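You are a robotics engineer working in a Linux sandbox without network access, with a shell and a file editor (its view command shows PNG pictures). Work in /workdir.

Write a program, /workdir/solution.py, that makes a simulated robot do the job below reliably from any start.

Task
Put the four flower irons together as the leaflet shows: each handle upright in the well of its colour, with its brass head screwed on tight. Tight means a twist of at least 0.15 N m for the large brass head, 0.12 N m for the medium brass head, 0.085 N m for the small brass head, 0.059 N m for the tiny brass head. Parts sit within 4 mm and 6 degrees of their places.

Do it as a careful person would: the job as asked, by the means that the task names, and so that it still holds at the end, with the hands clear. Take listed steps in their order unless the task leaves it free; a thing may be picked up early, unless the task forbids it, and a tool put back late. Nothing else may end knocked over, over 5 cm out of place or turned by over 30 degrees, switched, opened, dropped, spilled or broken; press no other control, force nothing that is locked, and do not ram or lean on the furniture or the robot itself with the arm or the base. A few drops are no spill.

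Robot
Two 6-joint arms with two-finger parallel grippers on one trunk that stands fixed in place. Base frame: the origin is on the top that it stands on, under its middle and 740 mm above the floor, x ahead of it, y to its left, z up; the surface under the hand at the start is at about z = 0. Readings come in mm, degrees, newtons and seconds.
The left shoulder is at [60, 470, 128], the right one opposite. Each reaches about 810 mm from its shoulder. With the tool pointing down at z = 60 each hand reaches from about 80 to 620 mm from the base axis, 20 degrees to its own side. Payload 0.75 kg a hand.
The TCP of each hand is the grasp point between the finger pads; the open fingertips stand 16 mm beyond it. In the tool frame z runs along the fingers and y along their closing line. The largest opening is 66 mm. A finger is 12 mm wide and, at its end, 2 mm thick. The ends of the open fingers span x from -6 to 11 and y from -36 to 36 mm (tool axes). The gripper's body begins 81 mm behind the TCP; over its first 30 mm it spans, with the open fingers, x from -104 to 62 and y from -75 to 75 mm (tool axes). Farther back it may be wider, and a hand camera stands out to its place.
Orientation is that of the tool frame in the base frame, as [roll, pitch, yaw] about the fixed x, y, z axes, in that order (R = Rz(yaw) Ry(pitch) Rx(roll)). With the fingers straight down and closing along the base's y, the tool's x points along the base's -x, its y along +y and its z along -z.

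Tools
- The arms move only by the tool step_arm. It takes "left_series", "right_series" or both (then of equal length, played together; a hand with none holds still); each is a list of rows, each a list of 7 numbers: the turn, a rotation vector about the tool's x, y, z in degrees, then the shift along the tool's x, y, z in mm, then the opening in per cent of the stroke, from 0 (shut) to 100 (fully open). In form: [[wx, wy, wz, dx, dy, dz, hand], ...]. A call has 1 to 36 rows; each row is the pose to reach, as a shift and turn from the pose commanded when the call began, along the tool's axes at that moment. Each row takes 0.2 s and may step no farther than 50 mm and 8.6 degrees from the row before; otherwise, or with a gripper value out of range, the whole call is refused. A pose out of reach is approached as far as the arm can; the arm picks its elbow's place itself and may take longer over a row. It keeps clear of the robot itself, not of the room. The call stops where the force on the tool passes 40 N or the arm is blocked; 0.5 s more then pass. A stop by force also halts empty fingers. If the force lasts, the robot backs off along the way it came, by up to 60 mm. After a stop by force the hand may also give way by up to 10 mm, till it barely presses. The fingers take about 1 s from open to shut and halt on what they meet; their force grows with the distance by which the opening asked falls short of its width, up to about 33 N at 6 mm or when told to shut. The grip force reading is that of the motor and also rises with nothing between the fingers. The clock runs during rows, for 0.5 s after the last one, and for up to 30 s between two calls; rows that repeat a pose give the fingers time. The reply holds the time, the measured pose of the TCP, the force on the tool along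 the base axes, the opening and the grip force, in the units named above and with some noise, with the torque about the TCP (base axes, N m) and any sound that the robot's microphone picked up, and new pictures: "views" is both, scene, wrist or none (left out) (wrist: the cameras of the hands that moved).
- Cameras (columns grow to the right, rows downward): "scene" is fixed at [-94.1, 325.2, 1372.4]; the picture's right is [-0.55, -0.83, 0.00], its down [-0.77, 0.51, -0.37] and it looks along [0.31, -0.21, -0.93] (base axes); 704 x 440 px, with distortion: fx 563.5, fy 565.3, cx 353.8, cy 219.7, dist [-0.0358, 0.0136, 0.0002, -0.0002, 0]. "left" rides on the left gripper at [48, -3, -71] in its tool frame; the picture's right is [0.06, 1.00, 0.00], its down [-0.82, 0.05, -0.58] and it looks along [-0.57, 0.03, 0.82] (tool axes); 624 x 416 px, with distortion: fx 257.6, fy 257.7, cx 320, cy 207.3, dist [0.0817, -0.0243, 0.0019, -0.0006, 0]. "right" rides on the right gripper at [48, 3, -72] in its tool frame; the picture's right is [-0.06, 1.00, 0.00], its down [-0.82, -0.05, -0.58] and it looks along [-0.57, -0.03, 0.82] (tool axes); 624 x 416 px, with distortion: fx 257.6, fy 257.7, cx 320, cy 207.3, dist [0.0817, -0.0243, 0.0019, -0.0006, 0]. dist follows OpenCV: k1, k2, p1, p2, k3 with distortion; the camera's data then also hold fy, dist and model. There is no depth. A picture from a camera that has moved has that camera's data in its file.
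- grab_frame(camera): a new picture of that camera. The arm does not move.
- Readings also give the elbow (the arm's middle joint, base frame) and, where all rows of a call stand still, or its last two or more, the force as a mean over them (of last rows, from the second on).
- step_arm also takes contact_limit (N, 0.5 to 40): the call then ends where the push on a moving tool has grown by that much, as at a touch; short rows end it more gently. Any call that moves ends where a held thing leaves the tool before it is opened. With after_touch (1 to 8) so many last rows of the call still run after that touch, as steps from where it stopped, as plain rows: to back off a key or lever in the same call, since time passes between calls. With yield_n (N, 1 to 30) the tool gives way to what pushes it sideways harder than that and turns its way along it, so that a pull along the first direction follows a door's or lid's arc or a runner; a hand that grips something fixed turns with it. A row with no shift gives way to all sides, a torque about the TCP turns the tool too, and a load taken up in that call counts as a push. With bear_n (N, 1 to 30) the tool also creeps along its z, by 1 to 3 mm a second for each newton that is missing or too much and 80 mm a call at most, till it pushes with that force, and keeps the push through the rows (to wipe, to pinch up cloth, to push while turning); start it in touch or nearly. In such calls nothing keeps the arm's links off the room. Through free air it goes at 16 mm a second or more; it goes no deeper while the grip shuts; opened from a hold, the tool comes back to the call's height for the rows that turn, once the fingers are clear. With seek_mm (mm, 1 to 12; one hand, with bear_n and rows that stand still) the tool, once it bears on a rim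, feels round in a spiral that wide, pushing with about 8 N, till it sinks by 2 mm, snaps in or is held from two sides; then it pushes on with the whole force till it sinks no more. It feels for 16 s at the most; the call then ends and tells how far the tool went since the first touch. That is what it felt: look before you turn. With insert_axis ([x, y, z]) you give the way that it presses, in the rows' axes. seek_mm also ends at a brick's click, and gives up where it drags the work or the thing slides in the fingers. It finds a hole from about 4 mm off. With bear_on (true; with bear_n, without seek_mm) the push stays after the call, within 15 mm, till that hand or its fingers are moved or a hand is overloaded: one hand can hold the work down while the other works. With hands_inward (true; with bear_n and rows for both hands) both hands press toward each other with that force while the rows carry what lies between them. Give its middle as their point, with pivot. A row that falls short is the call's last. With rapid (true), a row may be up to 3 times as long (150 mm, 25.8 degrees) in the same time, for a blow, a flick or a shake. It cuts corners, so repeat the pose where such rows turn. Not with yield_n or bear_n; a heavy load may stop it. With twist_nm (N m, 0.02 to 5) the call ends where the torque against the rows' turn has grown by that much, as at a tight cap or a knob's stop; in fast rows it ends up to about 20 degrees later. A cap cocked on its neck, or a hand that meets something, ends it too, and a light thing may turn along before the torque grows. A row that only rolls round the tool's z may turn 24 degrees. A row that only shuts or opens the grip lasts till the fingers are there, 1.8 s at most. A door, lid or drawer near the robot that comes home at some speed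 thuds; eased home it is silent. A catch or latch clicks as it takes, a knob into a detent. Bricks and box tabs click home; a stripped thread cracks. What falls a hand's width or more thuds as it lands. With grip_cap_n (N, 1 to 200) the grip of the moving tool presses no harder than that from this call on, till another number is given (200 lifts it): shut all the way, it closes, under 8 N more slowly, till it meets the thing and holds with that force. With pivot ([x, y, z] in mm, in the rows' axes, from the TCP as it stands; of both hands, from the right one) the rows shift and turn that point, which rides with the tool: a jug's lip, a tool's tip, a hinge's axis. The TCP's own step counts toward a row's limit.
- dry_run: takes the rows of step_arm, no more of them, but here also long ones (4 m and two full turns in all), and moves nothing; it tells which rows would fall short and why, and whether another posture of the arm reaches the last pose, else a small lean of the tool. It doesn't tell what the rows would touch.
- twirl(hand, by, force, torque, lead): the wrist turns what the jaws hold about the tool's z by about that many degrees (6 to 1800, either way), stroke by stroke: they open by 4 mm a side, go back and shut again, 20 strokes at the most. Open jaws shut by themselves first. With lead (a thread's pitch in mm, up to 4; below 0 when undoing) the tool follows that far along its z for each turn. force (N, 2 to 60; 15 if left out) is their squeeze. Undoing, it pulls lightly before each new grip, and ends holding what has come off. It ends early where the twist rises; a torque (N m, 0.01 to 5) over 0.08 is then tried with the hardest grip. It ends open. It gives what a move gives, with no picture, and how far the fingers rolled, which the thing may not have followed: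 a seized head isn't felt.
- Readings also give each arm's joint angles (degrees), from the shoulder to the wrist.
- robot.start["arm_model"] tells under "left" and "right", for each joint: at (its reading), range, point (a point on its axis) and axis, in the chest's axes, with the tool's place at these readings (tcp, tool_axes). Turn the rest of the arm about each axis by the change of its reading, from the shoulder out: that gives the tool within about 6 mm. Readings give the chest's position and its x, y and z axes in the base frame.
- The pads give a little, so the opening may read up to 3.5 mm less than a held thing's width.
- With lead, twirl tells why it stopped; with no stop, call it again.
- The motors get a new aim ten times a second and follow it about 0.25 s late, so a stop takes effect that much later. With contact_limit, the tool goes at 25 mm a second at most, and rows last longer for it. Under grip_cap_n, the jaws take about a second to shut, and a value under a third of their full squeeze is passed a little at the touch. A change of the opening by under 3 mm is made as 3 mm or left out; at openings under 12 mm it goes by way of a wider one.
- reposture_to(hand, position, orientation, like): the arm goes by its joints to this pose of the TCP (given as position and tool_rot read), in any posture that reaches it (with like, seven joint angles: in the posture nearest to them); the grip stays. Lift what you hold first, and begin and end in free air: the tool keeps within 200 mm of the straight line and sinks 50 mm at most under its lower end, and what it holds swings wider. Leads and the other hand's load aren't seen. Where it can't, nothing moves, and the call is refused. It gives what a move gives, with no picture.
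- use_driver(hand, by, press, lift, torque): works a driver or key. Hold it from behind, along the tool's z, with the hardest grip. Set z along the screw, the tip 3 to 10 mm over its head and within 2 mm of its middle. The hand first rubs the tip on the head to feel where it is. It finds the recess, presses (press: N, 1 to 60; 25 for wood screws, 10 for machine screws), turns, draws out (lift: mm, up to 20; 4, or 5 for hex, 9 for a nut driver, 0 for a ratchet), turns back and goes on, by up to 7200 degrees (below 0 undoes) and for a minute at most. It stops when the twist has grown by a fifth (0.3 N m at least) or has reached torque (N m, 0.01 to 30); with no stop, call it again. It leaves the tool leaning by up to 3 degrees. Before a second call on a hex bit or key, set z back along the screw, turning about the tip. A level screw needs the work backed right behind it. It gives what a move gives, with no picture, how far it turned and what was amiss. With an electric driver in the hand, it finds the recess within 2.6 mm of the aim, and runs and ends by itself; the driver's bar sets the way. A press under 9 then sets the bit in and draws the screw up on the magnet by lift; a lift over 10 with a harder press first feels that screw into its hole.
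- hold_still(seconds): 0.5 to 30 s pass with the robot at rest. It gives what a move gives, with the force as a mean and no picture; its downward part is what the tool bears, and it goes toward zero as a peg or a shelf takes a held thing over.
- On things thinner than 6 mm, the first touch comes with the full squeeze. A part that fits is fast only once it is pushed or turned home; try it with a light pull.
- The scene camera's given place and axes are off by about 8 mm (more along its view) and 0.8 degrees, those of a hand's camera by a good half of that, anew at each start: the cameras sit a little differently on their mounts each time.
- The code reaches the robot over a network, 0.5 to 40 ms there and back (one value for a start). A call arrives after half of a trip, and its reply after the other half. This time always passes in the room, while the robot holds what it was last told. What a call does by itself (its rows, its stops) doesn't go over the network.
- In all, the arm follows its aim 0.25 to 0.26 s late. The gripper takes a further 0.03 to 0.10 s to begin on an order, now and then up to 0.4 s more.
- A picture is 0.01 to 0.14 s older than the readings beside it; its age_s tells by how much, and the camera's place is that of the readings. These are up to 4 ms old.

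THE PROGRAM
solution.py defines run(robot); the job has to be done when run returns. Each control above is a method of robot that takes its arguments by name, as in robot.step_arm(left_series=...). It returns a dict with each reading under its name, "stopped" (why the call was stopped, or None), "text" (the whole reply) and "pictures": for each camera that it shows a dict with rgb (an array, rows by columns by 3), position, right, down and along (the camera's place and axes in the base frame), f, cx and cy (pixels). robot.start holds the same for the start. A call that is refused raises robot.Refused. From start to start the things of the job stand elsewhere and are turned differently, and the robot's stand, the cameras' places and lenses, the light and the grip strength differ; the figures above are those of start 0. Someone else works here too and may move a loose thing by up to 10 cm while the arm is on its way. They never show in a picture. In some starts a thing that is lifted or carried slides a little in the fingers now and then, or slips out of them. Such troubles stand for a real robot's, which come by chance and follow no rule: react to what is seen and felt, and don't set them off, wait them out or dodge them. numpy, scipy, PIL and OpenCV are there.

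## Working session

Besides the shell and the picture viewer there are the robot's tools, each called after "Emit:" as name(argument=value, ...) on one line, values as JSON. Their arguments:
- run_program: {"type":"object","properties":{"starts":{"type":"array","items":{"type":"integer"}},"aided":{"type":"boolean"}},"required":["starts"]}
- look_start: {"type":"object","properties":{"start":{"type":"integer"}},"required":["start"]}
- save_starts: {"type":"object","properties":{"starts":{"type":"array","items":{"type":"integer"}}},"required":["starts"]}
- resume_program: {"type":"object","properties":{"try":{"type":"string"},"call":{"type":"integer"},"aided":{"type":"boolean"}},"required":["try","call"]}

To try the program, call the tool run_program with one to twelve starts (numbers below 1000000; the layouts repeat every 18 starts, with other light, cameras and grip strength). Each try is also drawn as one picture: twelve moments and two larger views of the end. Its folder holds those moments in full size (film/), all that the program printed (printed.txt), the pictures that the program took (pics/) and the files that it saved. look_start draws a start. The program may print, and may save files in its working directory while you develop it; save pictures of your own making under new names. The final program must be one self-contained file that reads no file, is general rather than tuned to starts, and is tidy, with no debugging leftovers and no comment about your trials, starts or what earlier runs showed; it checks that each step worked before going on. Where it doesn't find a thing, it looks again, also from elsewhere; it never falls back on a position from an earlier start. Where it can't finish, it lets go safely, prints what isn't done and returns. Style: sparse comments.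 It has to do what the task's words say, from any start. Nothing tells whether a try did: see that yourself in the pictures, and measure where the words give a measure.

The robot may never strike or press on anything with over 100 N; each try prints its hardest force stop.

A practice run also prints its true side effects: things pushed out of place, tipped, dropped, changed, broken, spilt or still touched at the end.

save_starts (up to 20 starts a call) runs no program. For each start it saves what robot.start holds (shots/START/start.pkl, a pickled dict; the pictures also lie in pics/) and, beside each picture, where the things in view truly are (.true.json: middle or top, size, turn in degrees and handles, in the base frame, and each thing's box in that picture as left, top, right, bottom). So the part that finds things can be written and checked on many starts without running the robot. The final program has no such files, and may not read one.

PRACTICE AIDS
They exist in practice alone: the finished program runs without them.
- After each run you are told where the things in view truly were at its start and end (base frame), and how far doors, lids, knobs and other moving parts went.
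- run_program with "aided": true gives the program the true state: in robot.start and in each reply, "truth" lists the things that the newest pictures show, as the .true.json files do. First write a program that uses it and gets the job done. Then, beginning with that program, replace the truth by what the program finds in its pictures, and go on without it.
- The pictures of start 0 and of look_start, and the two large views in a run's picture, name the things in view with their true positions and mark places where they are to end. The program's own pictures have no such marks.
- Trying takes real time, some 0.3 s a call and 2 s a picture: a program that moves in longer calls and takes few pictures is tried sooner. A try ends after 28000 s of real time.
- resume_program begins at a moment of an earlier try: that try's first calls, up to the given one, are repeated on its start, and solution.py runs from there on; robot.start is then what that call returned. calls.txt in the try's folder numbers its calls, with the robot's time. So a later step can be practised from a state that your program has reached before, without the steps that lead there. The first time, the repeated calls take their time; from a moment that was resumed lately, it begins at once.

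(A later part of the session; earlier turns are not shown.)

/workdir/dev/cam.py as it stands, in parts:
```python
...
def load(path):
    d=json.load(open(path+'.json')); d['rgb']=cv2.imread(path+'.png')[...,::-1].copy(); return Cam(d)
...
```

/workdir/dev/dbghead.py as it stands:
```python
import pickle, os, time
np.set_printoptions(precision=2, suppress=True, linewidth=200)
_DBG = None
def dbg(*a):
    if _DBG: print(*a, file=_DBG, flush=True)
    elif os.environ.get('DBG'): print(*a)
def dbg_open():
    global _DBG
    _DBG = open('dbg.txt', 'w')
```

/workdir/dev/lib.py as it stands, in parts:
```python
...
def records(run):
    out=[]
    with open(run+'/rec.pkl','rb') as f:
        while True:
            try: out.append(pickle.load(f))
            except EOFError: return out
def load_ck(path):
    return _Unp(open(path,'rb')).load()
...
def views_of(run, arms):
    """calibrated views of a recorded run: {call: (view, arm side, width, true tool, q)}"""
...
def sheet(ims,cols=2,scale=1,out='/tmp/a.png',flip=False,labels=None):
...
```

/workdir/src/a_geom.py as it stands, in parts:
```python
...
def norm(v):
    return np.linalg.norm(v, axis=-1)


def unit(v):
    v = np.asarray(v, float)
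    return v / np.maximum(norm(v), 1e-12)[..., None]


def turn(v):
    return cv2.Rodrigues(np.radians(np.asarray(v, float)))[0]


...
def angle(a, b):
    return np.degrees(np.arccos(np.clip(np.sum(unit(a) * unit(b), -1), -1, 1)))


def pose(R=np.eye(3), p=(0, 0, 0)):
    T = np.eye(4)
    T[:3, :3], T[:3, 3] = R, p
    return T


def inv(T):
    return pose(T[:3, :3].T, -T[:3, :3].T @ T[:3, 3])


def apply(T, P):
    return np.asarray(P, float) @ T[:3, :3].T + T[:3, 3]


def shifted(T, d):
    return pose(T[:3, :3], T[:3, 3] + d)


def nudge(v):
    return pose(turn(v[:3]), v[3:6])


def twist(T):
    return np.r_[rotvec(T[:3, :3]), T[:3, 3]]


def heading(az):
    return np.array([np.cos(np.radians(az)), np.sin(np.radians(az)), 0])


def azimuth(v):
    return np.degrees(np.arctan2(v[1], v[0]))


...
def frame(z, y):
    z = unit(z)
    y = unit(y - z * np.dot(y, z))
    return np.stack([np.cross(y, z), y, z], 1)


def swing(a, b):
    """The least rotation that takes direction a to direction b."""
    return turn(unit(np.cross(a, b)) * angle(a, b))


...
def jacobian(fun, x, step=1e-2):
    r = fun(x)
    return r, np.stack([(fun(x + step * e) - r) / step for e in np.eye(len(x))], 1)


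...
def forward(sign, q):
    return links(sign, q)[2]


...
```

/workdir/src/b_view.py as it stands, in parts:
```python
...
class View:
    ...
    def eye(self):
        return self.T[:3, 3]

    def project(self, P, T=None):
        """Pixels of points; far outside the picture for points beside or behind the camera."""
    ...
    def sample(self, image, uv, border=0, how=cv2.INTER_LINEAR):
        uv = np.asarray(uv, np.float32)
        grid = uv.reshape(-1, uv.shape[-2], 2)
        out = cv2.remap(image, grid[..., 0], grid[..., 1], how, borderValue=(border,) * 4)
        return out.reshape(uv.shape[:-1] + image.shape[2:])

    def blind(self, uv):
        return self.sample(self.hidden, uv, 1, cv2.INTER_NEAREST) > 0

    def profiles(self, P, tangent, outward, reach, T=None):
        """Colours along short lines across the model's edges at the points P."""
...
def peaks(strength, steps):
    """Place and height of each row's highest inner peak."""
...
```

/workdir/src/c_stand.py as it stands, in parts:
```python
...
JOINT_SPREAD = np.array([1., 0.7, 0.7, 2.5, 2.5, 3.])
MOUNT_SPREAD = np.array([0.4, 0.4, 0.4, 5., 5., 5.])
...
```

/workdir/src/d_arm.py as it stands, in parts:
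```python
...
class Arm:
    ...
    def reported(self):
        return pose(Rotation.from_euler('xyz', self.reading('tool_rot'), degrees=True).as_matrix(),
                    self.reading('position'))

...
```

View /tmp/a.png

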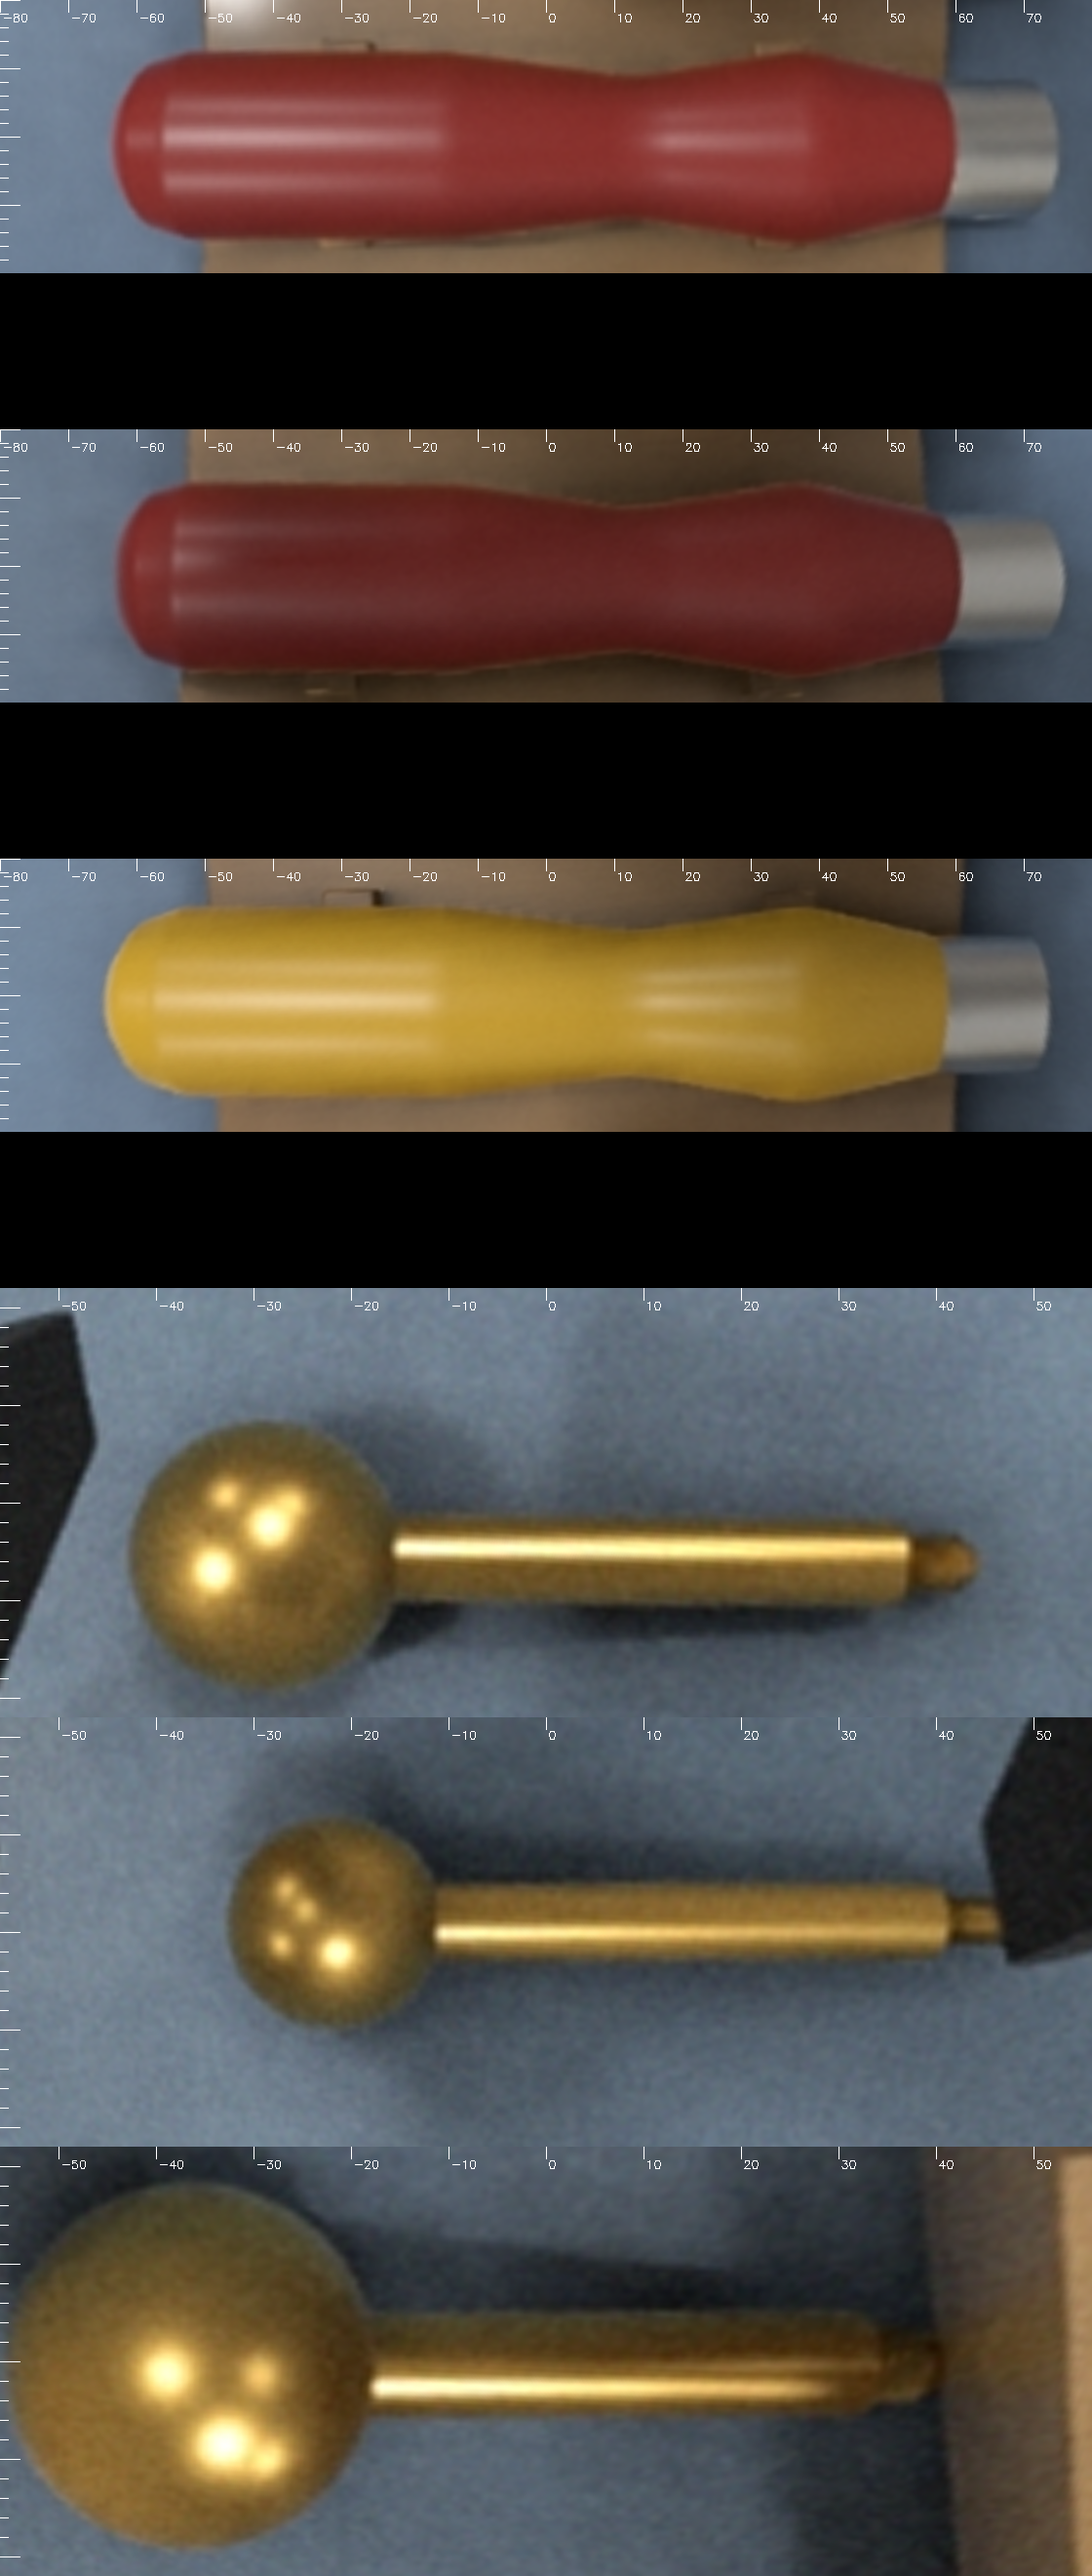

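```bash
cd /workdir && cat > src/e_parts.py <<'E'

# ------------------------------------------------------- handles and heads

def chroma(rgb):
    c = np.log(np.maximum(rgb, 0) + 4.)
    return np.stack([c[..., 0] - c[..., 1], c[..., 2] - c[..., 1]], -1)


def ramp(x, low, high):
    return np.clip((x - low) / (high - low), 0, 1)


def tint(rgb, colour):
    """How well colours fit a paint, from 0 to 1."""
    u, v = np.moveaxis(chroma(rgb), -1, 0)
    score = {'red': lambda: ramp(u, 0.4, 0.7) * ramp(v, -0.45, -0.25),
             'green': lambda: ramp(-u, 0.2, 0.45) * ramp(-v, 0, 0.2),
             'blue': lambda: ramp(v - 0.5 * u, 0.42, 0.62) * ramp(v, 0.15, 0.3),
             'yellow': lambda: ramp(-v, 0.6, 0.85) * ramp(-u, -0.6, -0.45),
             'brass': lambda: ramp(-v, 0.4, 0.62) * ramp(-u, -0.75, -0.55) * ramp(u, -0.1, 0.05)}[colour]()
    return score * ramp(rgb.max(-1), 22, 40)


class Part:
    """A turned part along the z axis of its pose T; the profile holds (z, radius)."""

    def __init__(self, name, colour, profile):
        self.name, self.colour, self.profile, self.T = name, colour, np.array(profile, float), None

    def radius(self, s):
        return np.interp(s, *self.profile.T, left=-1, right=-1)

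    def flanks(self, eye, s):
        """Outline points beside the axis, with tangents and normals, in the part's frame."""
        r, slope = self.radius(s), (self.radius(s + 0.4) - self.radius(s - 0.4)) / 0.8
        towards = unit(eye * [1, 1, 0])
        cos = (r + slope * (eye[2] - s)) / max(norm(eye[:2]), 1e-3)
        s, r, slope, cos = (np.tile(a[abs(cos) < 0.9], 2)[:, None] for a in (s, r, slope, cos))
        side = np.repeat([1, -1], len(s) // 2)[:, None]
        radial = cos * towards + side * np.sqrt(1 - cos ** 2) * np.cross(Z, towards)
        return s * Z + r * radial, unit(Z + slope * radial), unit(radial - slope * Z)

    def end(self, eye, rings, way):
        """Outline points round a convex end."""
        sight = unit(rings[0, 0] * Z - eye)
        across = unit(np.cross(sight, Z))
        a = np.radians(np.linspace(-60, 60, 9))[:, None]
        out = np.cos(a) * way * np.cross(across, sight) + np.sin(a) * across
        best = rings[(out[:, 2:] * rings[:, 0] + norm(out[:, :2])[:, None] * rings[:, 1]).argmax(1)]
        return best[:, :1] * Z + best[:, 1:] * unit(out * [1, 1, 0]), np.cross(out, sight), out

    def outline(self, eye):
        P, tangent, outward = (np.concatenate(a) for a in zip(*self.contours(eye)))
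        ray = P[:, None] + unit(eye - P)[:, None] * np.arange(4, 130, 3)[:, None]
        seen = ~(norm(ray[..., :2]) < self.radius(ray[..., 2]) - 0.15).any(1)
        return P[seen], tangent[seen], outward[seen]


class Handle(Part):
    LENGTH, PAINT, BULGE, WAIST, FERRULE_RADIUS = 132., 118., 98., 74., 9.6

    def __init__(self, colour):
        super().__init__(colour + ' handle', colour, [
            (0, 8.5), (2, 11.3), (7, 13.3), (14, 13.5), (48, 13.5), (self.WAIST, 10.4), (self.BULGE, 14),
            (self.PAINT, 10), (self.PAINT + 0.1, self.FERRULE_RADIUS), (self.LENGTH, self.FERRULE_RADIUS)])

    def contours(self, eye):
        radial = np.array([heading(azimuth(eye) + a) for a in range(-48, 49, 12)])
        return [self.flanks(eye, np.arange(9, 116, 3.)), self.end(eye, self.profile[:3], -1),
                (self.PAINT * Z + 10 * radial, np.cross(Z, radial), np.tile(Z, (len(radial), 1)))]


class Head(Part):
    STEM, STUD = 58., 6.

    def __init__(self, size, ball, stud, tight):
        self.ball, self.stud, self.stem, self.tight = ball / 2, stud / 2, stud / 2 + 1.5, tight
        self.length = self.ball + self.STEM
        arc = np.linspace(np.pi, np.arcsin(self.stem / self.ball), 24)
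        shoulder_at = self.length - self.STUD
        super().__init__(size + ' head', 'brass', [
            *zip(self.ball * np.cos(arc), self.ball * np.sin(arc)), (shoulder_at, self.stem),
            (shoulder_at + 0.1, self.stud), (self.length - 1.2, self.stud), (self.length, self.stud - 1.2)])

    def contours(self, eye):
        sight, k = unit(eye), self.ball / norm(eye)
        u = unit(np.cross(sight, Z))
        a = np.radians(np.arange(0, 360, 10))[:, None]
        out = np.cos(a) * u + np.sin(a) * np.cross(sight, u)
        P = self.ball * (k * sight + np.sqrt(max(1 - k * k, 0)) * out)
        away = P[:, 2] < 0.8 * self.ball
        return [(P[away], np.cross(sight, out)[away], out[away]),
                self.flanks(eye, np.arange(self.ball + 3, self.length - self.STUD - 1, 2.5))]


def part_edges(view, part, T, reach, held):
    """Outline points of the part, and where they are found in the picture."""
    camera = inv(T) @ view.T
    P, tangent, outward = part.outline(camera[:3, 3])
    uv, n, steps, colours, free = view.profiles(P, tangent, outward, reach + 1.5, camera)
    fits = tint(colours, part.colour)
    inside, outside = np.maximum(fits[:, :-8], fits[:, 1:-7]), fits[:, 8:]
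    change = norm(colours[:, 5:-3] - colours[:, 3:-5]) + 40 * (fits[:, 3:-5] - fits[:, 5:-3])
    offset, height = peaks(change * np.clip(inside - 0.8 * outside, 0, 1) ** 0.5, steps[4:-4])
    found = uv + offset[:, None] * n
    inner = (found > 3).all(1) & (found < np.array(view.rgb.shape[1::-1]) - 4).all(1)
    open_view = inner & (held | ~view.blind(found + 1.5 * n))
    ok = open_view & (height > 10)
    return P[ok], found[ok], n[ok], open_view.sum()


def fit_part(part, T, views, prior=None, reaches=(12, 8, 5, 3, 2), held=()):
    """Fits the part's pose to its outline; returns the pose, the points that agree and their share."""
    for reach in reaches:
        edges = [part_edges(v, part, T, reach, v in held) for v in views]

        def moved(x):
            return T @ nudge([x[0], x[1], 0, *x[2:]])

        def misfit(x):
            M = moved(x)
            return np.concatenate([np.sum((v.project(apply(M, P)) - uv) * n, 1)
                                   for v, (P, uv, n, _) in zip(views, edges)])

        x = np.zeros(5)
        for _ in range(4):
            r, J = jacobian(misfit, x)
            w = 1 / np.sqrt(1 + (r / (0.25 * reach)) ** 2) / 0.8
            r0, J0 = jacobian(lambda y: np.r_[0.05 * y, prior(moved(y)) if prior else []], x)
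            x = x - np.linalg.lstsq(np.r_[J * w[:, None], J0], np.r_[r * w, r0], rcond=None)[0]
        agree = int((abs(misfit(x)) < 1.2).sum())
        fit_part.last = (edges, misfit(x))  #DBG
        T = moved(x)
    return T, agree, agree / max(sum(e[3] for e in edges), 1)


def along(axis, p):
    return pose(swing(Z, unit(axis) + 1e-9 * X), p)
E
cat >> dev/lib.py <<'E'
def overlay(v,items,scale=2,crop=None):
    im=cv2.resize(v.rgb,None,fx=scale,fy=scale,interpolation=cv2.INTER_CUBIC); pts=[]
    for part,T in items:
        P,_,_=part.outline(apply(inv(T),v.eye)); uv=v.project(apply(T,np.r_[P,[[0,0,part.profile[-1,0]]]])); pts.append(uv)
        for p in uv: cv2.circle(im,tuple(np.round(((p+.5)*scale-.5)*8).astype(int)),8,(0,255,255),-1,cv2.LINE_AA,3)
    if crop:
        pts=np.concatenate(pts); pts=pts[pts[:,0]>-900]; c=(pts.min(0)+pts.max(0))/2*scale
        im=cv2.getRectSubPix(im,crop,tuple(np.round(c).astype(float)))
    return im
E
cat > /tmp/t1.py <<'E'
exec(open('/workdir/dev/lib.py').read())
import json
(arms,stand),n,truth=load_ck('runs/007_start0/ck_cal_24.pkl')
print(stand[:2,3],[ (a.offsets,a.mount_error) for a in arms])
V=views_of('runs/007_start0',arms)
tr={t['name']:t for t in json.load(open(glob.glob('shots/0/pics/*scene*.true.json')[0]))['things']}
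ims=[];items=[];res=[]
for nm in ('red','green','blue','yellow'):
    t=tr[nm+' iron handle']; a=heading(t['yaw']+90); h=Handle(nm); T=along(a,np.array(t['centre'])-66*a)
    t0=time.time(); T,n,sh=fit_part(h,T,[V[k] for k in (56,58,60,62,64)]); print(nm,apply(T,[0,0,66])-t['centre'],azimuth(T[:,2]),angle(T[:3,2],Z),n,sh,time.time()-t0); items.append((h,T))
    e,r=fit_part.last; P=np.concatenate([x[0] for x in e]); res.append(np.c_[P[:,2],r])
res=np.concatenate(res)
for s in np.unique(np.round(res[:,0])): m=np.round(res[:,0])==s; print(s,m.sum(),round(np.median(res[m,1]),2),end=' | ')
print()
ims=[overlay(V[k],items,2,(800,560)) for k in (58,62)]
H={'large':Head('large',38,8,.15),'medium':Head('medium',28,6,.12),'small':Head('small',22,5,.085)}
for ks,nm in(((68,72),'medium'),((76,),'small'),((76,),'large')):
    t=tr[nm+' brass head']; ax=heading(t['yaw'])*np.sin(np.radians(t['tilt']))-Z*np.cos(np.radians(t['tilt']))
    h=H[nm]; T=along(ax,np.array(t['centre'])-29*ax+[4,0,0]); T0=T
    T,n,sh=fit_part(h,T,[V[k] for k in ks],prior=lambda M:[(M[2,3]-h.ball)/.5,(M[2,2]-ax[2])/.01]); print(nm,T[:3,3]-T0[:3,3]+[4,0,0],azimuth(T[:,2]),t['yaw'],angle(T[:3,2],-Z),n,sh)
    e,r=fit_part.last; P=np.concatenate([x[0] for x in e]); print('ball',np.median(r[P[:,2]<h.ball]),'stem',np.median(r[P[:,2]>h.ball]))
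    ims.append(overlay(V[ks[-1]],[(h,T)],4,(800,400)))
sheet(ims,2,1,flip=True)
E
python3 /tmp/t1.py
```

```text
[341.07  19.41] [(array([-1.39,  0.  ,  0.15,  2.84, -1.2 , -1.06]), array([ 0.26,  0.01,  0.02,  4.65,  5.85, -0.25])), (array([-1.02,  0.16, -0.43,  1.95, -0.73, -0.16]), array([-0.11,  0.27,  0.21, -4.36,  0.81,  9.04]))]
red [ 5.02  0.82 -2.75] 25.674903035162117 90.28493707194534 375 0.8600917431192661 0.058846235275268555
green [ 4.24  2.   -3.41] 24.939794275937896 88.15140197456972 117 0.6030927835051546 0.05569124221801758
blue [ 5.53 -1.51 -2.77] 26.10184430763573 87.42460621957646 159 0.49843260188087773 0.052840232849121094
yellow [ 4.48  0.67 -2.64] 25.77951099193931 88.9216133684098 232 0.6590909090909091 0.05541205406188965
0.0 51 0.76 | 2.0 70 0.69 | 7.0 5 1.33 | 9.0 27 -0.15 | 12.0 27 -0.13 | 15.0 28 -0.12 | 18.0 27 -0.18 | 21.0 28 -0.2 | 24.0 26 -0.2 | 27.0 24 -0.15 | 30.0 26 -0.16 | 33.0 25 -0.17 | 36.0 28 -0.36 | 39.0 27 -0.2 | 42.0 26 -0.2 | 45.0 26 -0.02 | 48.0 23 0.33 | 51.0 22 0.08 | 54.0 22 -0.01 | 57.0 21 0.12 | 60.0 20 0.07 | 63.0 20 0.08 | 66.0 20 0.15 | 69.0 21 0.07 | 72.0 22 -0.02 | 75.0 22 -0.12 | 78.0 22 0.1 | 81.0 21 0.05 | 84.0 21 0.05 | 87.0 21 -0.08 | 90.0 21 -0.15 | 93.0 22 -0.07 | 96.0 22 -0.34 | 99.0 23 -0.51 | 102.0 21 -0.65 | 105.0 23 -0.57 | 108.0 25 -0.36 | 111.0 25 -0.16 | 114.0 23 -0.01 | 118.0 130 0.25 | 
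medium [ 5.12  0.01 -0.5 ] 66.55113343376428 67.0 81.09833936775573 53 0.38405797101449274
ball 0.16975208531183397 stem 0.08462405430560277
small [ 8.95 -0.59 -0.64] -19.027136673556374 -17.0 82.94762333539539 28 0.4057971014492754
ball 0.21702092313325588 stem 1.0047287792738353
large [ 6.44 -3.55  0.37] 151.6907987796418 155.0 78.92005965976908 24 0.34782608695652173
ball 0.18443623512176863 stem 1.121979018795167
```

View /tmp/a.png

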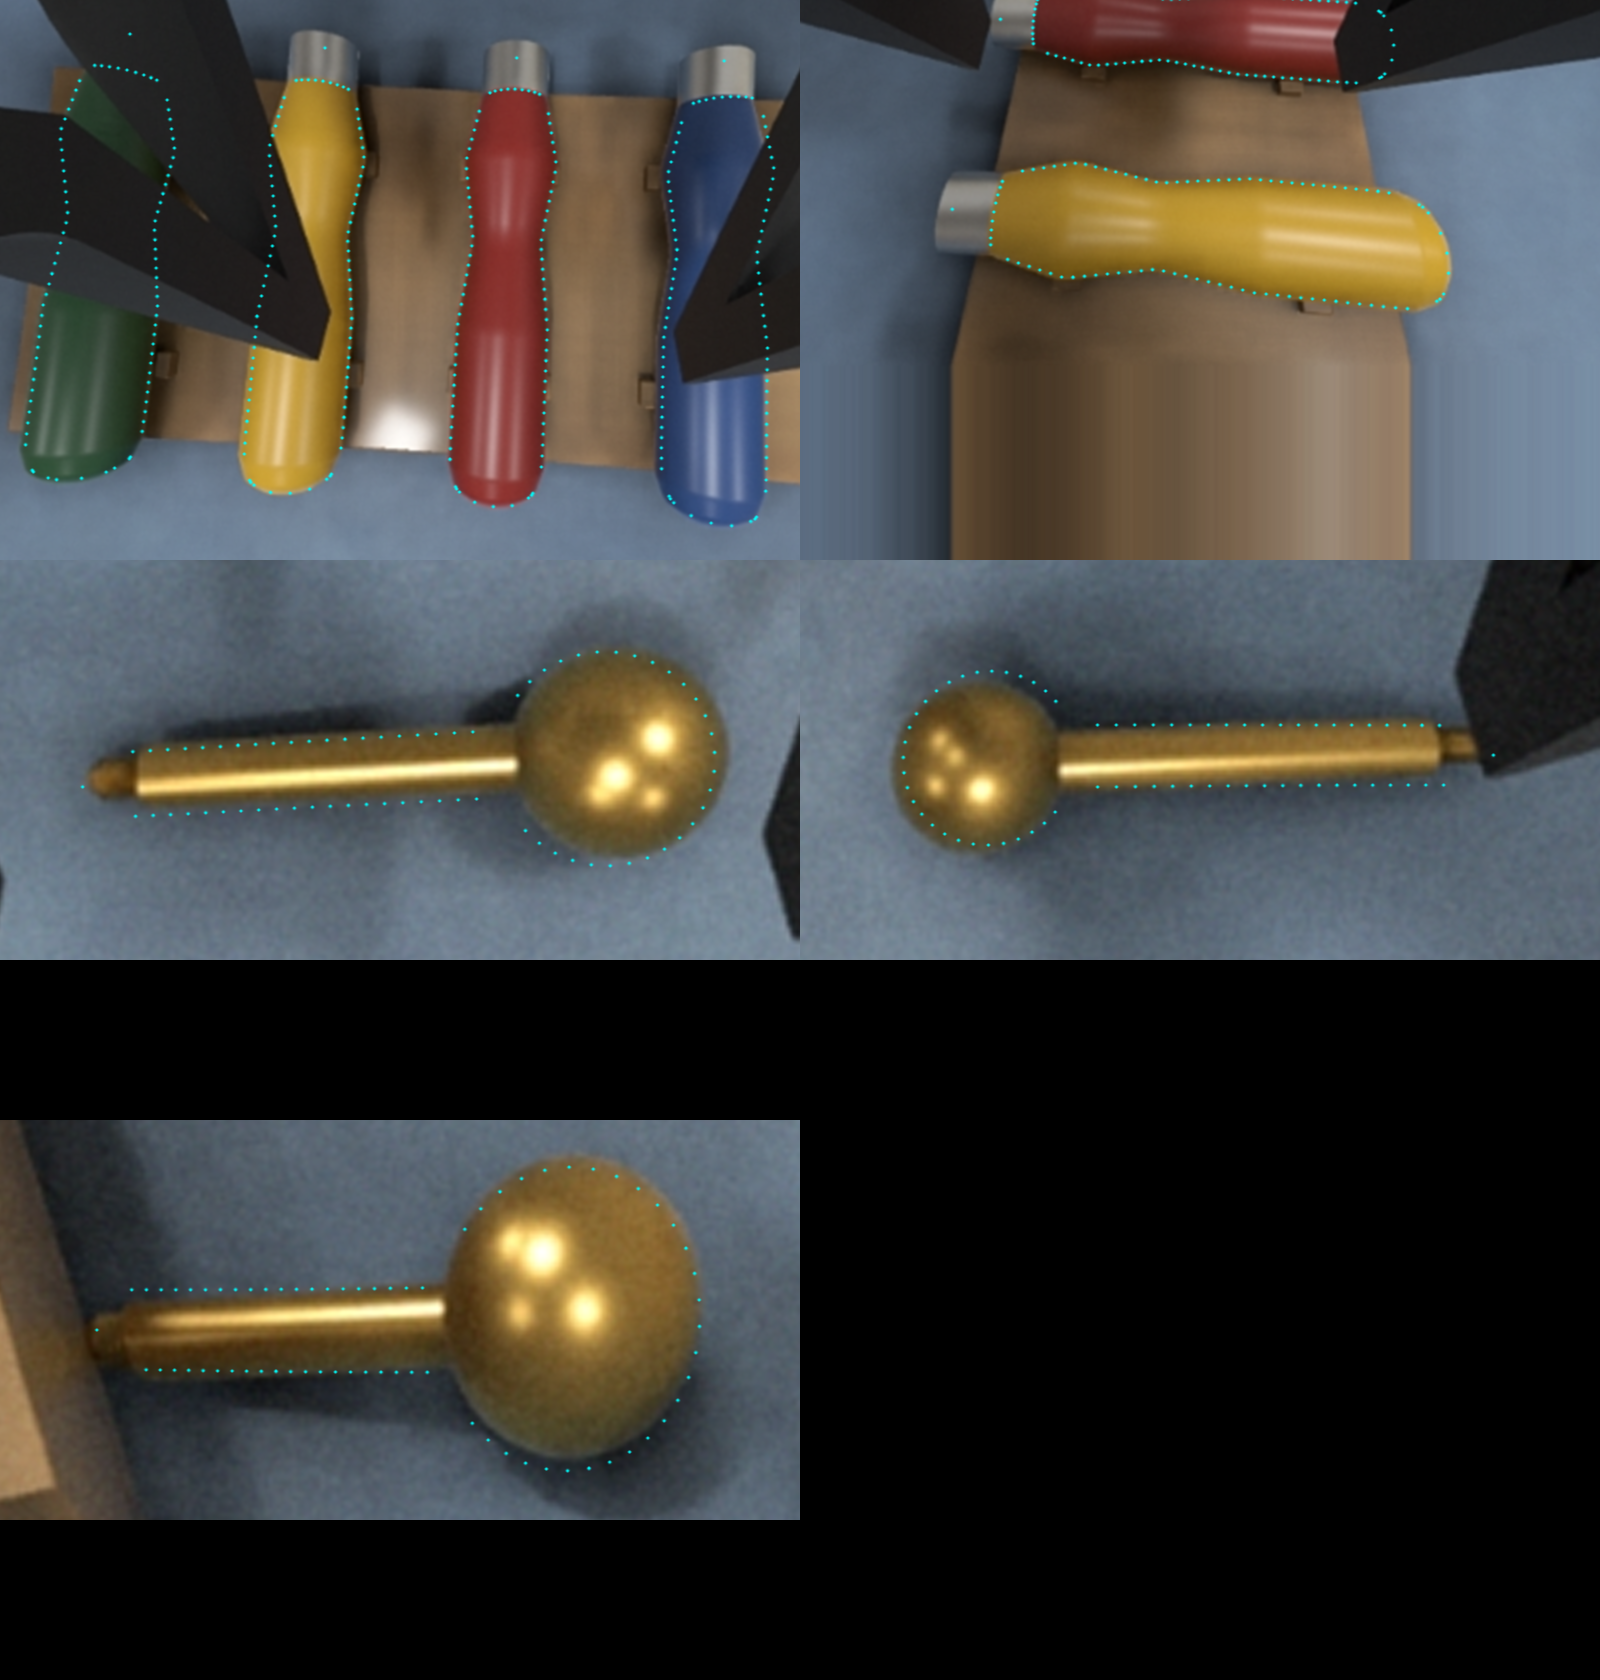

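```bash
cd /workdir && cat >> /tmp/t1.py <<'E'
ims=[]
for k,box in ((72,(230,160,420,230)),(76,(230,130,400,200)),(76,(270,300,440,390))):
    v=V[k]; x0,y0,x1,y1=box
    ims.append(v.rgb[y0:y1,x0:x1]); ims.append(255*tint(v.smooth,'brass')[y0:y1,x0:x1]); 
    c=chroma(v.smooth)[y0:y1,x0:x1]; ims.append(np.clip(128+200*c[...,0],0,255)); ims.append(np.clip(128+120*c[...,1],0,255))
sheet(ims,4,2.5)
v=V[72]; print(v.rgb[160:230:2,272].tolist())
E
python3 /tmp/t1.py | tail -1
```

```text
[[114, 129, 144], [112, 126, 142], [115, 131, 144], [110, 123, 139], [106, 121, 135], [103, 119, 133], [99, 113, 126], [103, 111, 118], [84, 81, 62], [91, 81, 47], [95, 78, 43], [99, 80, 40], [116, 92, 44], [135, 102, 48], [166, 128, 61], [212, 170, 86], [255, 230, 143], [255, 255, 201], [255, 255, 213], [255, 237, 150], [208, 167, 85], [165, 126, 57], [144, 111, 52], [132, 100, 47], [124, 94, 43], [123, 94, 45], [129, 99, 47], [125, 98, 46], [117, 91, 43], [116, 89, 47], [103, 81, 41], [101, 83, 46], [92, 79, 44], [88, 83, 63], [77, 80, 83]]
```

View /tmp/a.png

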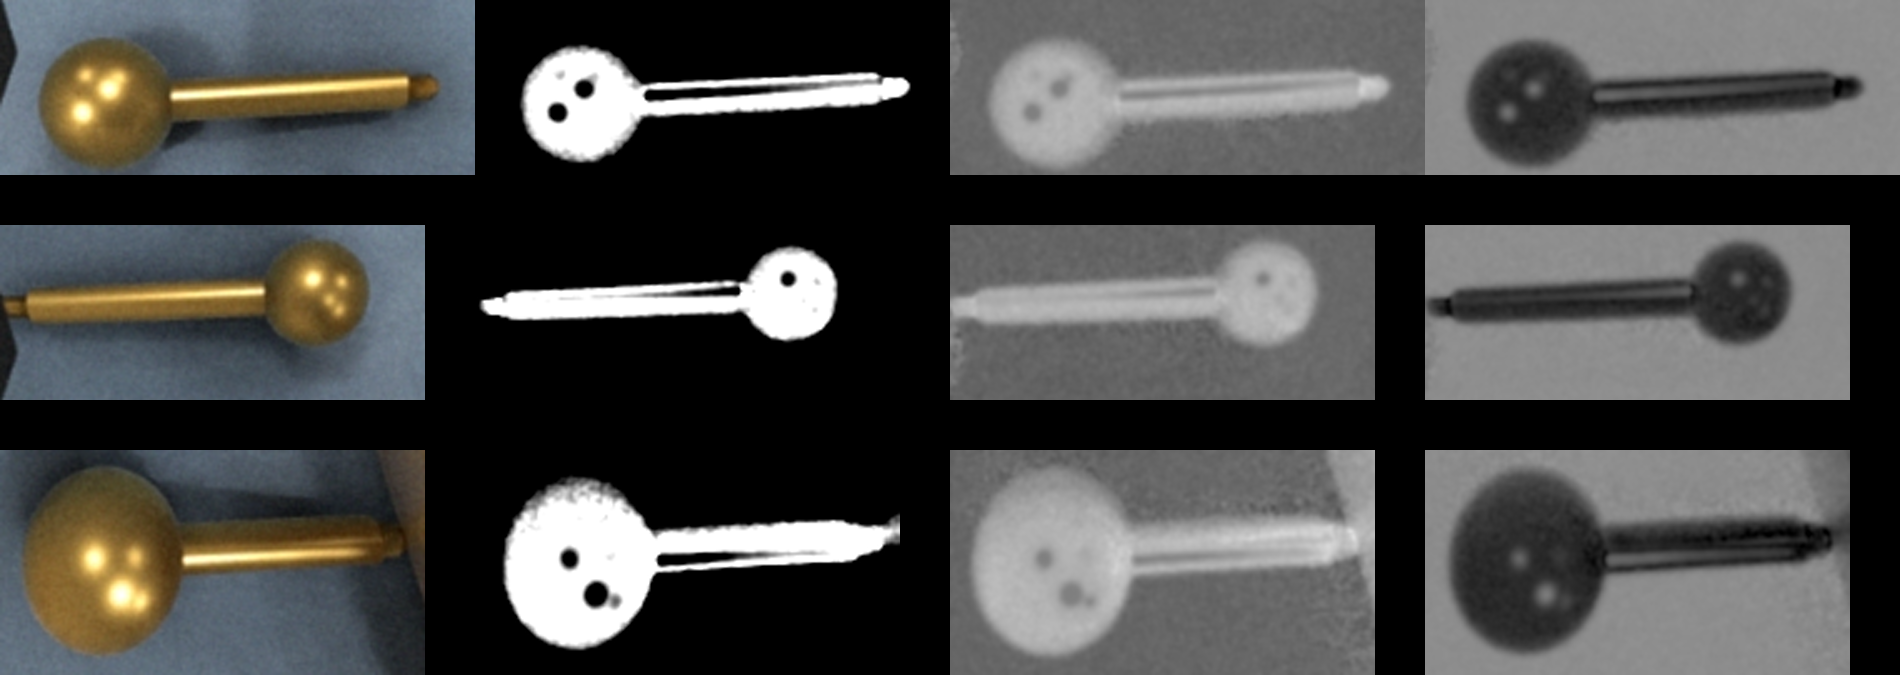

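```bash
cd /workdir && python3 - <<'E'
s=open('src/e_parts.py').read()
a=s.index('def part_edges'); b=s.index('def fit_part')
s=s[:a]+'''def part_edges(view, part, T, reach, held):
    """Outline points of the part, and where they are found in the picture."""
    camera = inv(T) @ view.T
    P, tangent, outward = part.outline(camera[:3, 3])
    uv, n, steps, colours, _ = view.profiles(P, tangent, outward, reach + 2.5, camera)
    painted = tint(colours, part.colour) > 0.5
    if painted.sum() < 10:
        return P[:0], uv[:0], n[:0], len(P)
    tone = chroma(colours)
    foreign = np.minimum(norm(tone - np.median(tone[painted], 0)), 0.9)
    if part.colour == 'brass':
        foreign *= 1 - ramp(colours[..., 0], 190, 230) * ramp(colours[..., 0] - colours[..., 2], 5, 20)
    total = np.cumsum(foreign, 1)
    inside, outside = (total[:, 5:-7] - total[:, :-12]) / 5, (total[:, 11:-1] - total[:, 6:-6]) / 5
    offset, height = peaks((outside - inside) * ramp(-inside, -0.65, -0.4), steps[6:-6])
    near = view.sample(view.smooth, uv[:, None] + (offset[:, None] + np.arange(-2, 2.1, 0.5))[..., None] * n[:, None])
    contrast = near[:, -1] - near[:, 0]
    level = np.clip(np.sum((near - near[:, :1]) * contrast[:, None], -1) / (norm(contrast) ** 2 + 1)[:, None], 0, 1)
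    found = uv + (offset + 2.25 - 0.5 * level.sum(1))[:, None] * n
    inner = (found > 4).all(1) & (found < np.array(view.rgb.shape[1::-1]) - 5).all(1)
    open_view = inner & (held | ~view.blind(found + 1.5 * n))
    ok = open_view & (height > 0.12)
    return P[ok], found[ok], n[ok], open_view.sum()


'''+s[b:]
open('src/e_parts.py','w').write(s)
s=open('/tmp/t1.py').read(); s=s[:s.index('ims=[]\nfor k,box')]
s=s.replace("ims=[overlay(V[k],items,2,(800,560)) for k in (58,62)]","ims=[overlay(V[k],items,2,(800,400)) for k in (58,)]")
open('/tmp/t1.py','w').write(s)
E
python3 /tmp/t1.py
```

```text
[341.07  19.41] [(array([-1.39,  0.  ,  0.15,  2.84, -1.2 , -1.06]), array([ 0.26,  0.01,  0.02,  4.65,  5.85, -0.25])), (array([-1.02,  0.16, -0.43,  1.95, -0.73, -0.16]), array([-0.11,  0.27,  0.21, -4.36,  0.81,  9.04]))]
red [ 5.18  0.89 -2.55] 25.634804554418807 90.60982841348056 404 0.926605504587156 0.07071876525878906
green [ 4.61  1.67 -2.16] 25.29119463992016 88.97070499420606 168 0.5853658536585366 0.061864376068115234
blue [ 5.12  0.29 -2.16] 26.083143816987818 89.32510247910477 297 0.7226277372262774 0.06560993194580078
yellow [ 4.91  0.88 -2.23] 25.59990653553158 89.69536071394866 279 0.7971428571428572 0.06596708297729492
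0.0 59 0.31 | 2.0 78 0.31 | 7.0 5 0.5 | 9.0 30 -0.39 | 12.0 29 -0.38 | 15.0 29 -0.24 | 18.0 30 -0.22 | 21.0 30 -0.28 | 24.0 30 -0.26 | 27.0 32 -0.35 | 30.0 32 -0.35 | 33.0 31 -0.39 | 36.0 28 -0.4 | 39.0 30 -0.4 | 42.0 27 -0.32 | 45.0 26 -0.13 | 48.0 26 0.1 | 51.0 25 -0.09 | 54.0 24 -0.01 | 57.0 24 0.01 | 60.0 23 0.14 | 63.0 24 0.17 | 66.0 25 0.17 | 69.0 24 0.2 | 72.0 25 -0.18 | 75.0 25 -0.21 | 78.0 25 -0.05 | 81.0 24 -0.18 | 84.0 26 -0.24 | 87.0 25 -0.28 | 90.0 24 -0.31 | 93.0 26 -0.29 | 96.0 27 -0.28 | 99.0 27 -0.3 | 102.0 25 -0.57 | 105.0 23 -0.35 | 108.0 27 -0.29 | 111.0 30 -0.07 | 114.0 28 0.05 | 118.0 134 0.2 | 
medium [ 5.36 -2.06 -1.47] 66.40147969068634 67.0 80.67256376349668 120 0.8695652173913043
ball 0.9162437883326287 stem 0.4421999577563067
small [ 7.68 -1.09 -0.96] -16.87646311327932 -17.0 82.83284752531115 56 0.8115942028985508
ball 0.779726857086772 stem 0.6249793975455755
large [ 7.34 -1.05 -0.25] 155.21024601531835 155.0 78.72561681712682 65 0.9420289855072463
ball 0.4058371173307252 stem 0.41026035866029487
```

View /tmp/a.png

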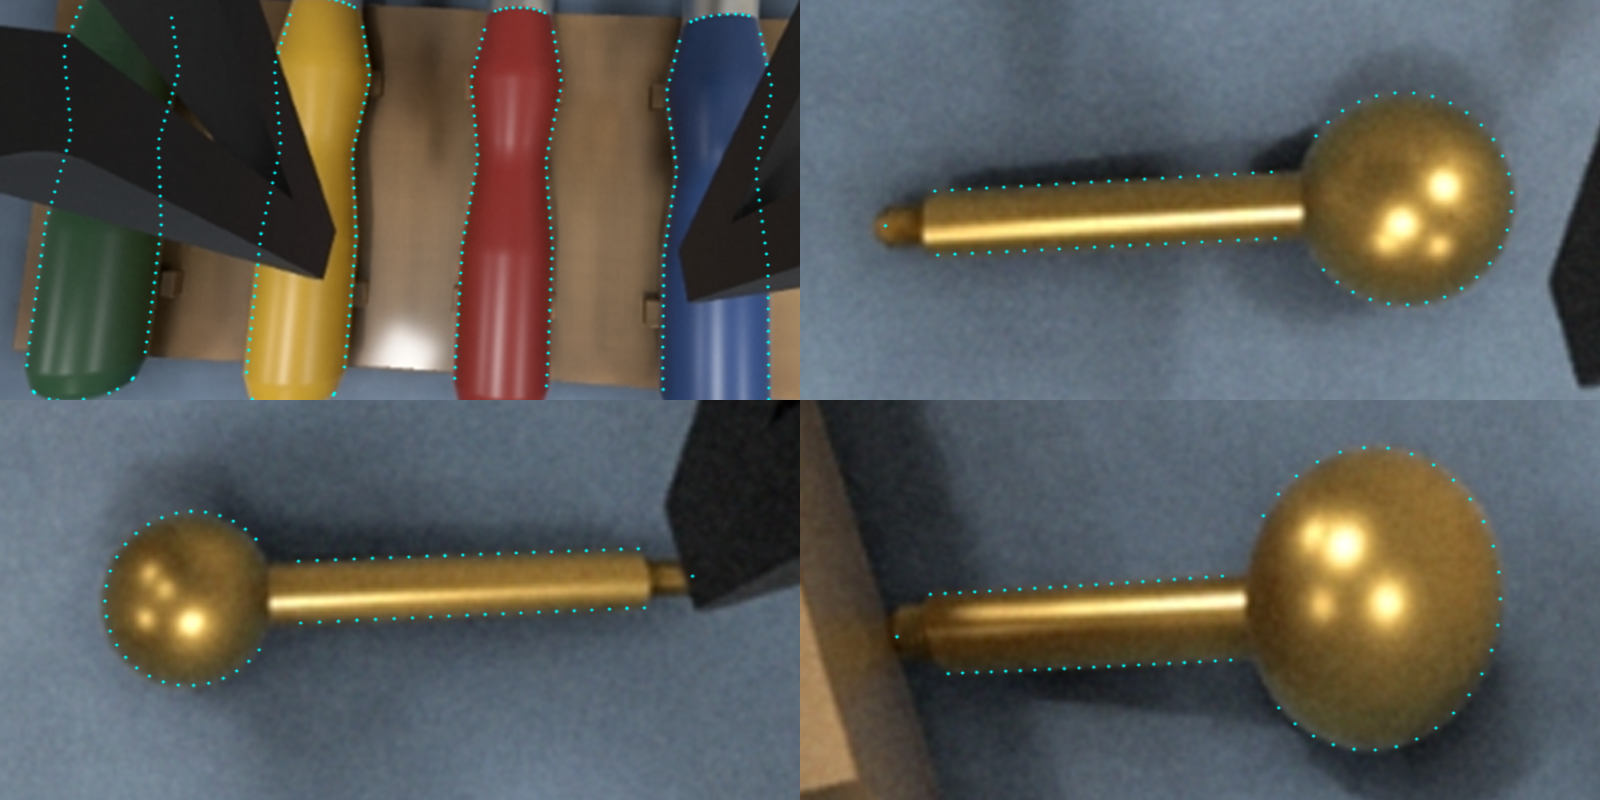

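```bash
cd /workdir && cat > /tmp/t2.py <<'E'
exec(open('/workdir/dev/lib.py').read())
import json
(arms,stand),n,truth=load_ck('runs/007_start0/ck_cal_24.pkl')
V=views_of('runs/007_start0',arms)
R={n:r for n,_,_,r in records('runs/007_start0')}
tr={t['name']:t for t in json.load(open(glob.glob('shots/0/pics/*scene*.true.json')[0]))['things']}
obs=[];parts=[]
def mot(k,side): return np.delete(np.array(R[k][side+'_joint angles']),2) if side+'_joint angles' in R[k] else mot(k-1,side)
for nm in ('red','green','blue','yellow'):
    t=tr[nm+' iron handle']; a=heading(t['yaw']+90); h=Handle(nm); T0=along(a,np.array(t['centre'])-66*a); ks=(56,58,60,62,64)
    T,n,sh=fit_part(h,T0,[V[k] for k in ks]); parts.append(T0)
    for k,e in zip(ks,fit_part.last[0]): obs.append((0,k,len(parts)-1,apply(inv(T0)@T,e[0])*0+e[0]@(inv(T0)@T)[:3,:3].T*0+e[0],e[1],e[2],T0,T))
H={'large':Head('large',37.4,7.6,.15),'medium':Head('medium',27.4,5.6,.12),'small':Head('small',21.4,4.6,.085)}
for ks,nm in(((68,72),'medium'),((76,),'small'),((76,),'large')):
    t=tr[nm+' brass head']; ax=heading(t['yaw'])*np.sin(np.radians(t['tilt']))-Z*np.cos(np.radians(t['tilt']))
    h=H[nm]; T0=along(ax,np.array(t['centre'])-29*ax); T0[2,3]=round(h.ball)
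    T,n,sh=fit_part(h,shifted(T0,[6,0,-1]),[V[k] for k in ks],prior=lambda M:[(M[2,3]-h.ball)/1.5,(M[2,2]-ax[2])/.01]); parts.append(T0)
    for k,e in zip(ks,fit_part.last[0]): obs.append((1,k,len(parts)-1,e[0],e[1],e[2],T0,T))
def misfit(x):
    place=inv(pose(turn(x[2]*Z),[x[0],x[1],x[3]])); out=[]
    for arm,v in zip(arms,x[4:28].reshape(-1,12)):
        out+=[v[:6]/JOINT_SPREAD,v[6:]/MOUNT_SPREAD]
        for q,camera,T,weight in arm.sightings: out.append(weight@twist(inv(T)@place@forward(arm.sign,q+v[:6])@camera@nudge(v[6:])))
    px=x[28:].reshape(-1,5); out.append((px/[.4,.4,.35,.35,.35]).ravel()); o2=[]
    for ai,k,pi,P,uv,n,T0,T in obs:
        a=arms[ai]; v=x[4+12*ai:16+12*ai]; m=mot(k,a.side); cam=forward(a.sign,m+v[:6])@inv(forward(a.sign,m))@V[k].reported@nudge(v[6:])
        M=T0@nudge([px[pi,0],px[pi,1],0,*px[pi,2:]])
        o2.append(np.sum((V[k].project(apply(M,P),cam)-uv)*n,1)/1.5)
    misfit.o2=o2
    return np.concatenate(out+o2)
x=np.concatenate([stand[:2,3],[0,0]]+[np.r_[a.offsets,a.mount_error] for a in arms]+[np.zeros(5*len(parts))])
f=least_squares(misfit,x,loss='soft_l1'); x=f.x; r=misfit(x)
print(x[:4],x[4:16],x[16:28],x[28:].reshape(-1,5),sep='\n'); print([round(1.5*np.median(abs(o)),2) for o in misfit.o2 if len(o)])
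print(np.sqrt(np.diag(np.linalg.inv(f.jac.T@f.jac)))[:28])
print(r[12:12+36].reshape(-1,6)); print(r[60:60+24].reshape(-1,6))
E
python3 /tmp/t2.py
```

```text
[335.57  18.59  -0.34   0.83]
[-0.76 -0.32  0.53  2.7  -1.13 -0.73  0.22  0.01 -0.02  4.79  5.75 -0.69]
[-0.6  -0.41  0.17  2.05 -0.73  0.43 -0.24 -0.07 -0.01 -2.84 -0.46  8.47]
[[ 0.53  0.51  1.84 -0.53  0.49]
 [ 1.13  0.11  0.83 -0.05  1.26]
 [ 0.65  0.22  2.17 -0.99  0.08]
 [ 0.75  0.28  1.52 -0.32  0.91]
 [ 0.21  0.71  0.47 -0.03  0.56]
 [-0.18  0.05  0.08  0.11  2.1 ]
 [ 0.1  -0.34  0.99  0.2  -3.  ]]
[np.float64(0.25), np.float64(0.3), np.float64(0.31), np.float64(0.35), np.float64(0.24), np.float64(0.28), np.float64(0.31), np.float64(0.44), np.float64(0.6), np.float64(0.16), np.float64(0.44), np.float64(0.65), np.float64(0.24), np.float64(0.56), np.float64(0.68), np.float64(0.53), np.float64(0.51), np.float64(0.63), np.float64(0.2), np.float64(0.22), np.float64(0.2), np.float64(0.22)]
[0.41 0.36 0.1  0.58 0.05 0.09 0.07 0.05 0.06 0.41 0.08 0.23 0.33 0.38 0.3  0.31 0.05 0.12 0.13 0.06 0.09 0.42 0.09 0.25 0.33 0.51 0.42 0.44]
[[-1.61  0.02 -0.17 -0.    2.02 -0.39]
 [ 2.11  0.57 -1.21  0.11 -2.04  0.31]
 [ 5.28 -2.9  -2.6   0.6  -2.46  0.81]
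 [-1.01  0.71 -0.05 -1.3   1.08 -1.79]
 [ 1.    0.17  0.35  2.64  1.46  1.47]
 [-0.84  3.44  0.63  3.77  2.82 -2.68]]
[[-0.74  1.7  -0.66  2.13  0.85  0.16]
 [ 2.6  -4.27  3.35 -0.59 -2.54  0.04]
 [ 0.47  0.63  3.5   1.33 -0.64  2.44]
 [-0.04 -0.14 -0.45 -1.31  0.55 -1.62]]
```

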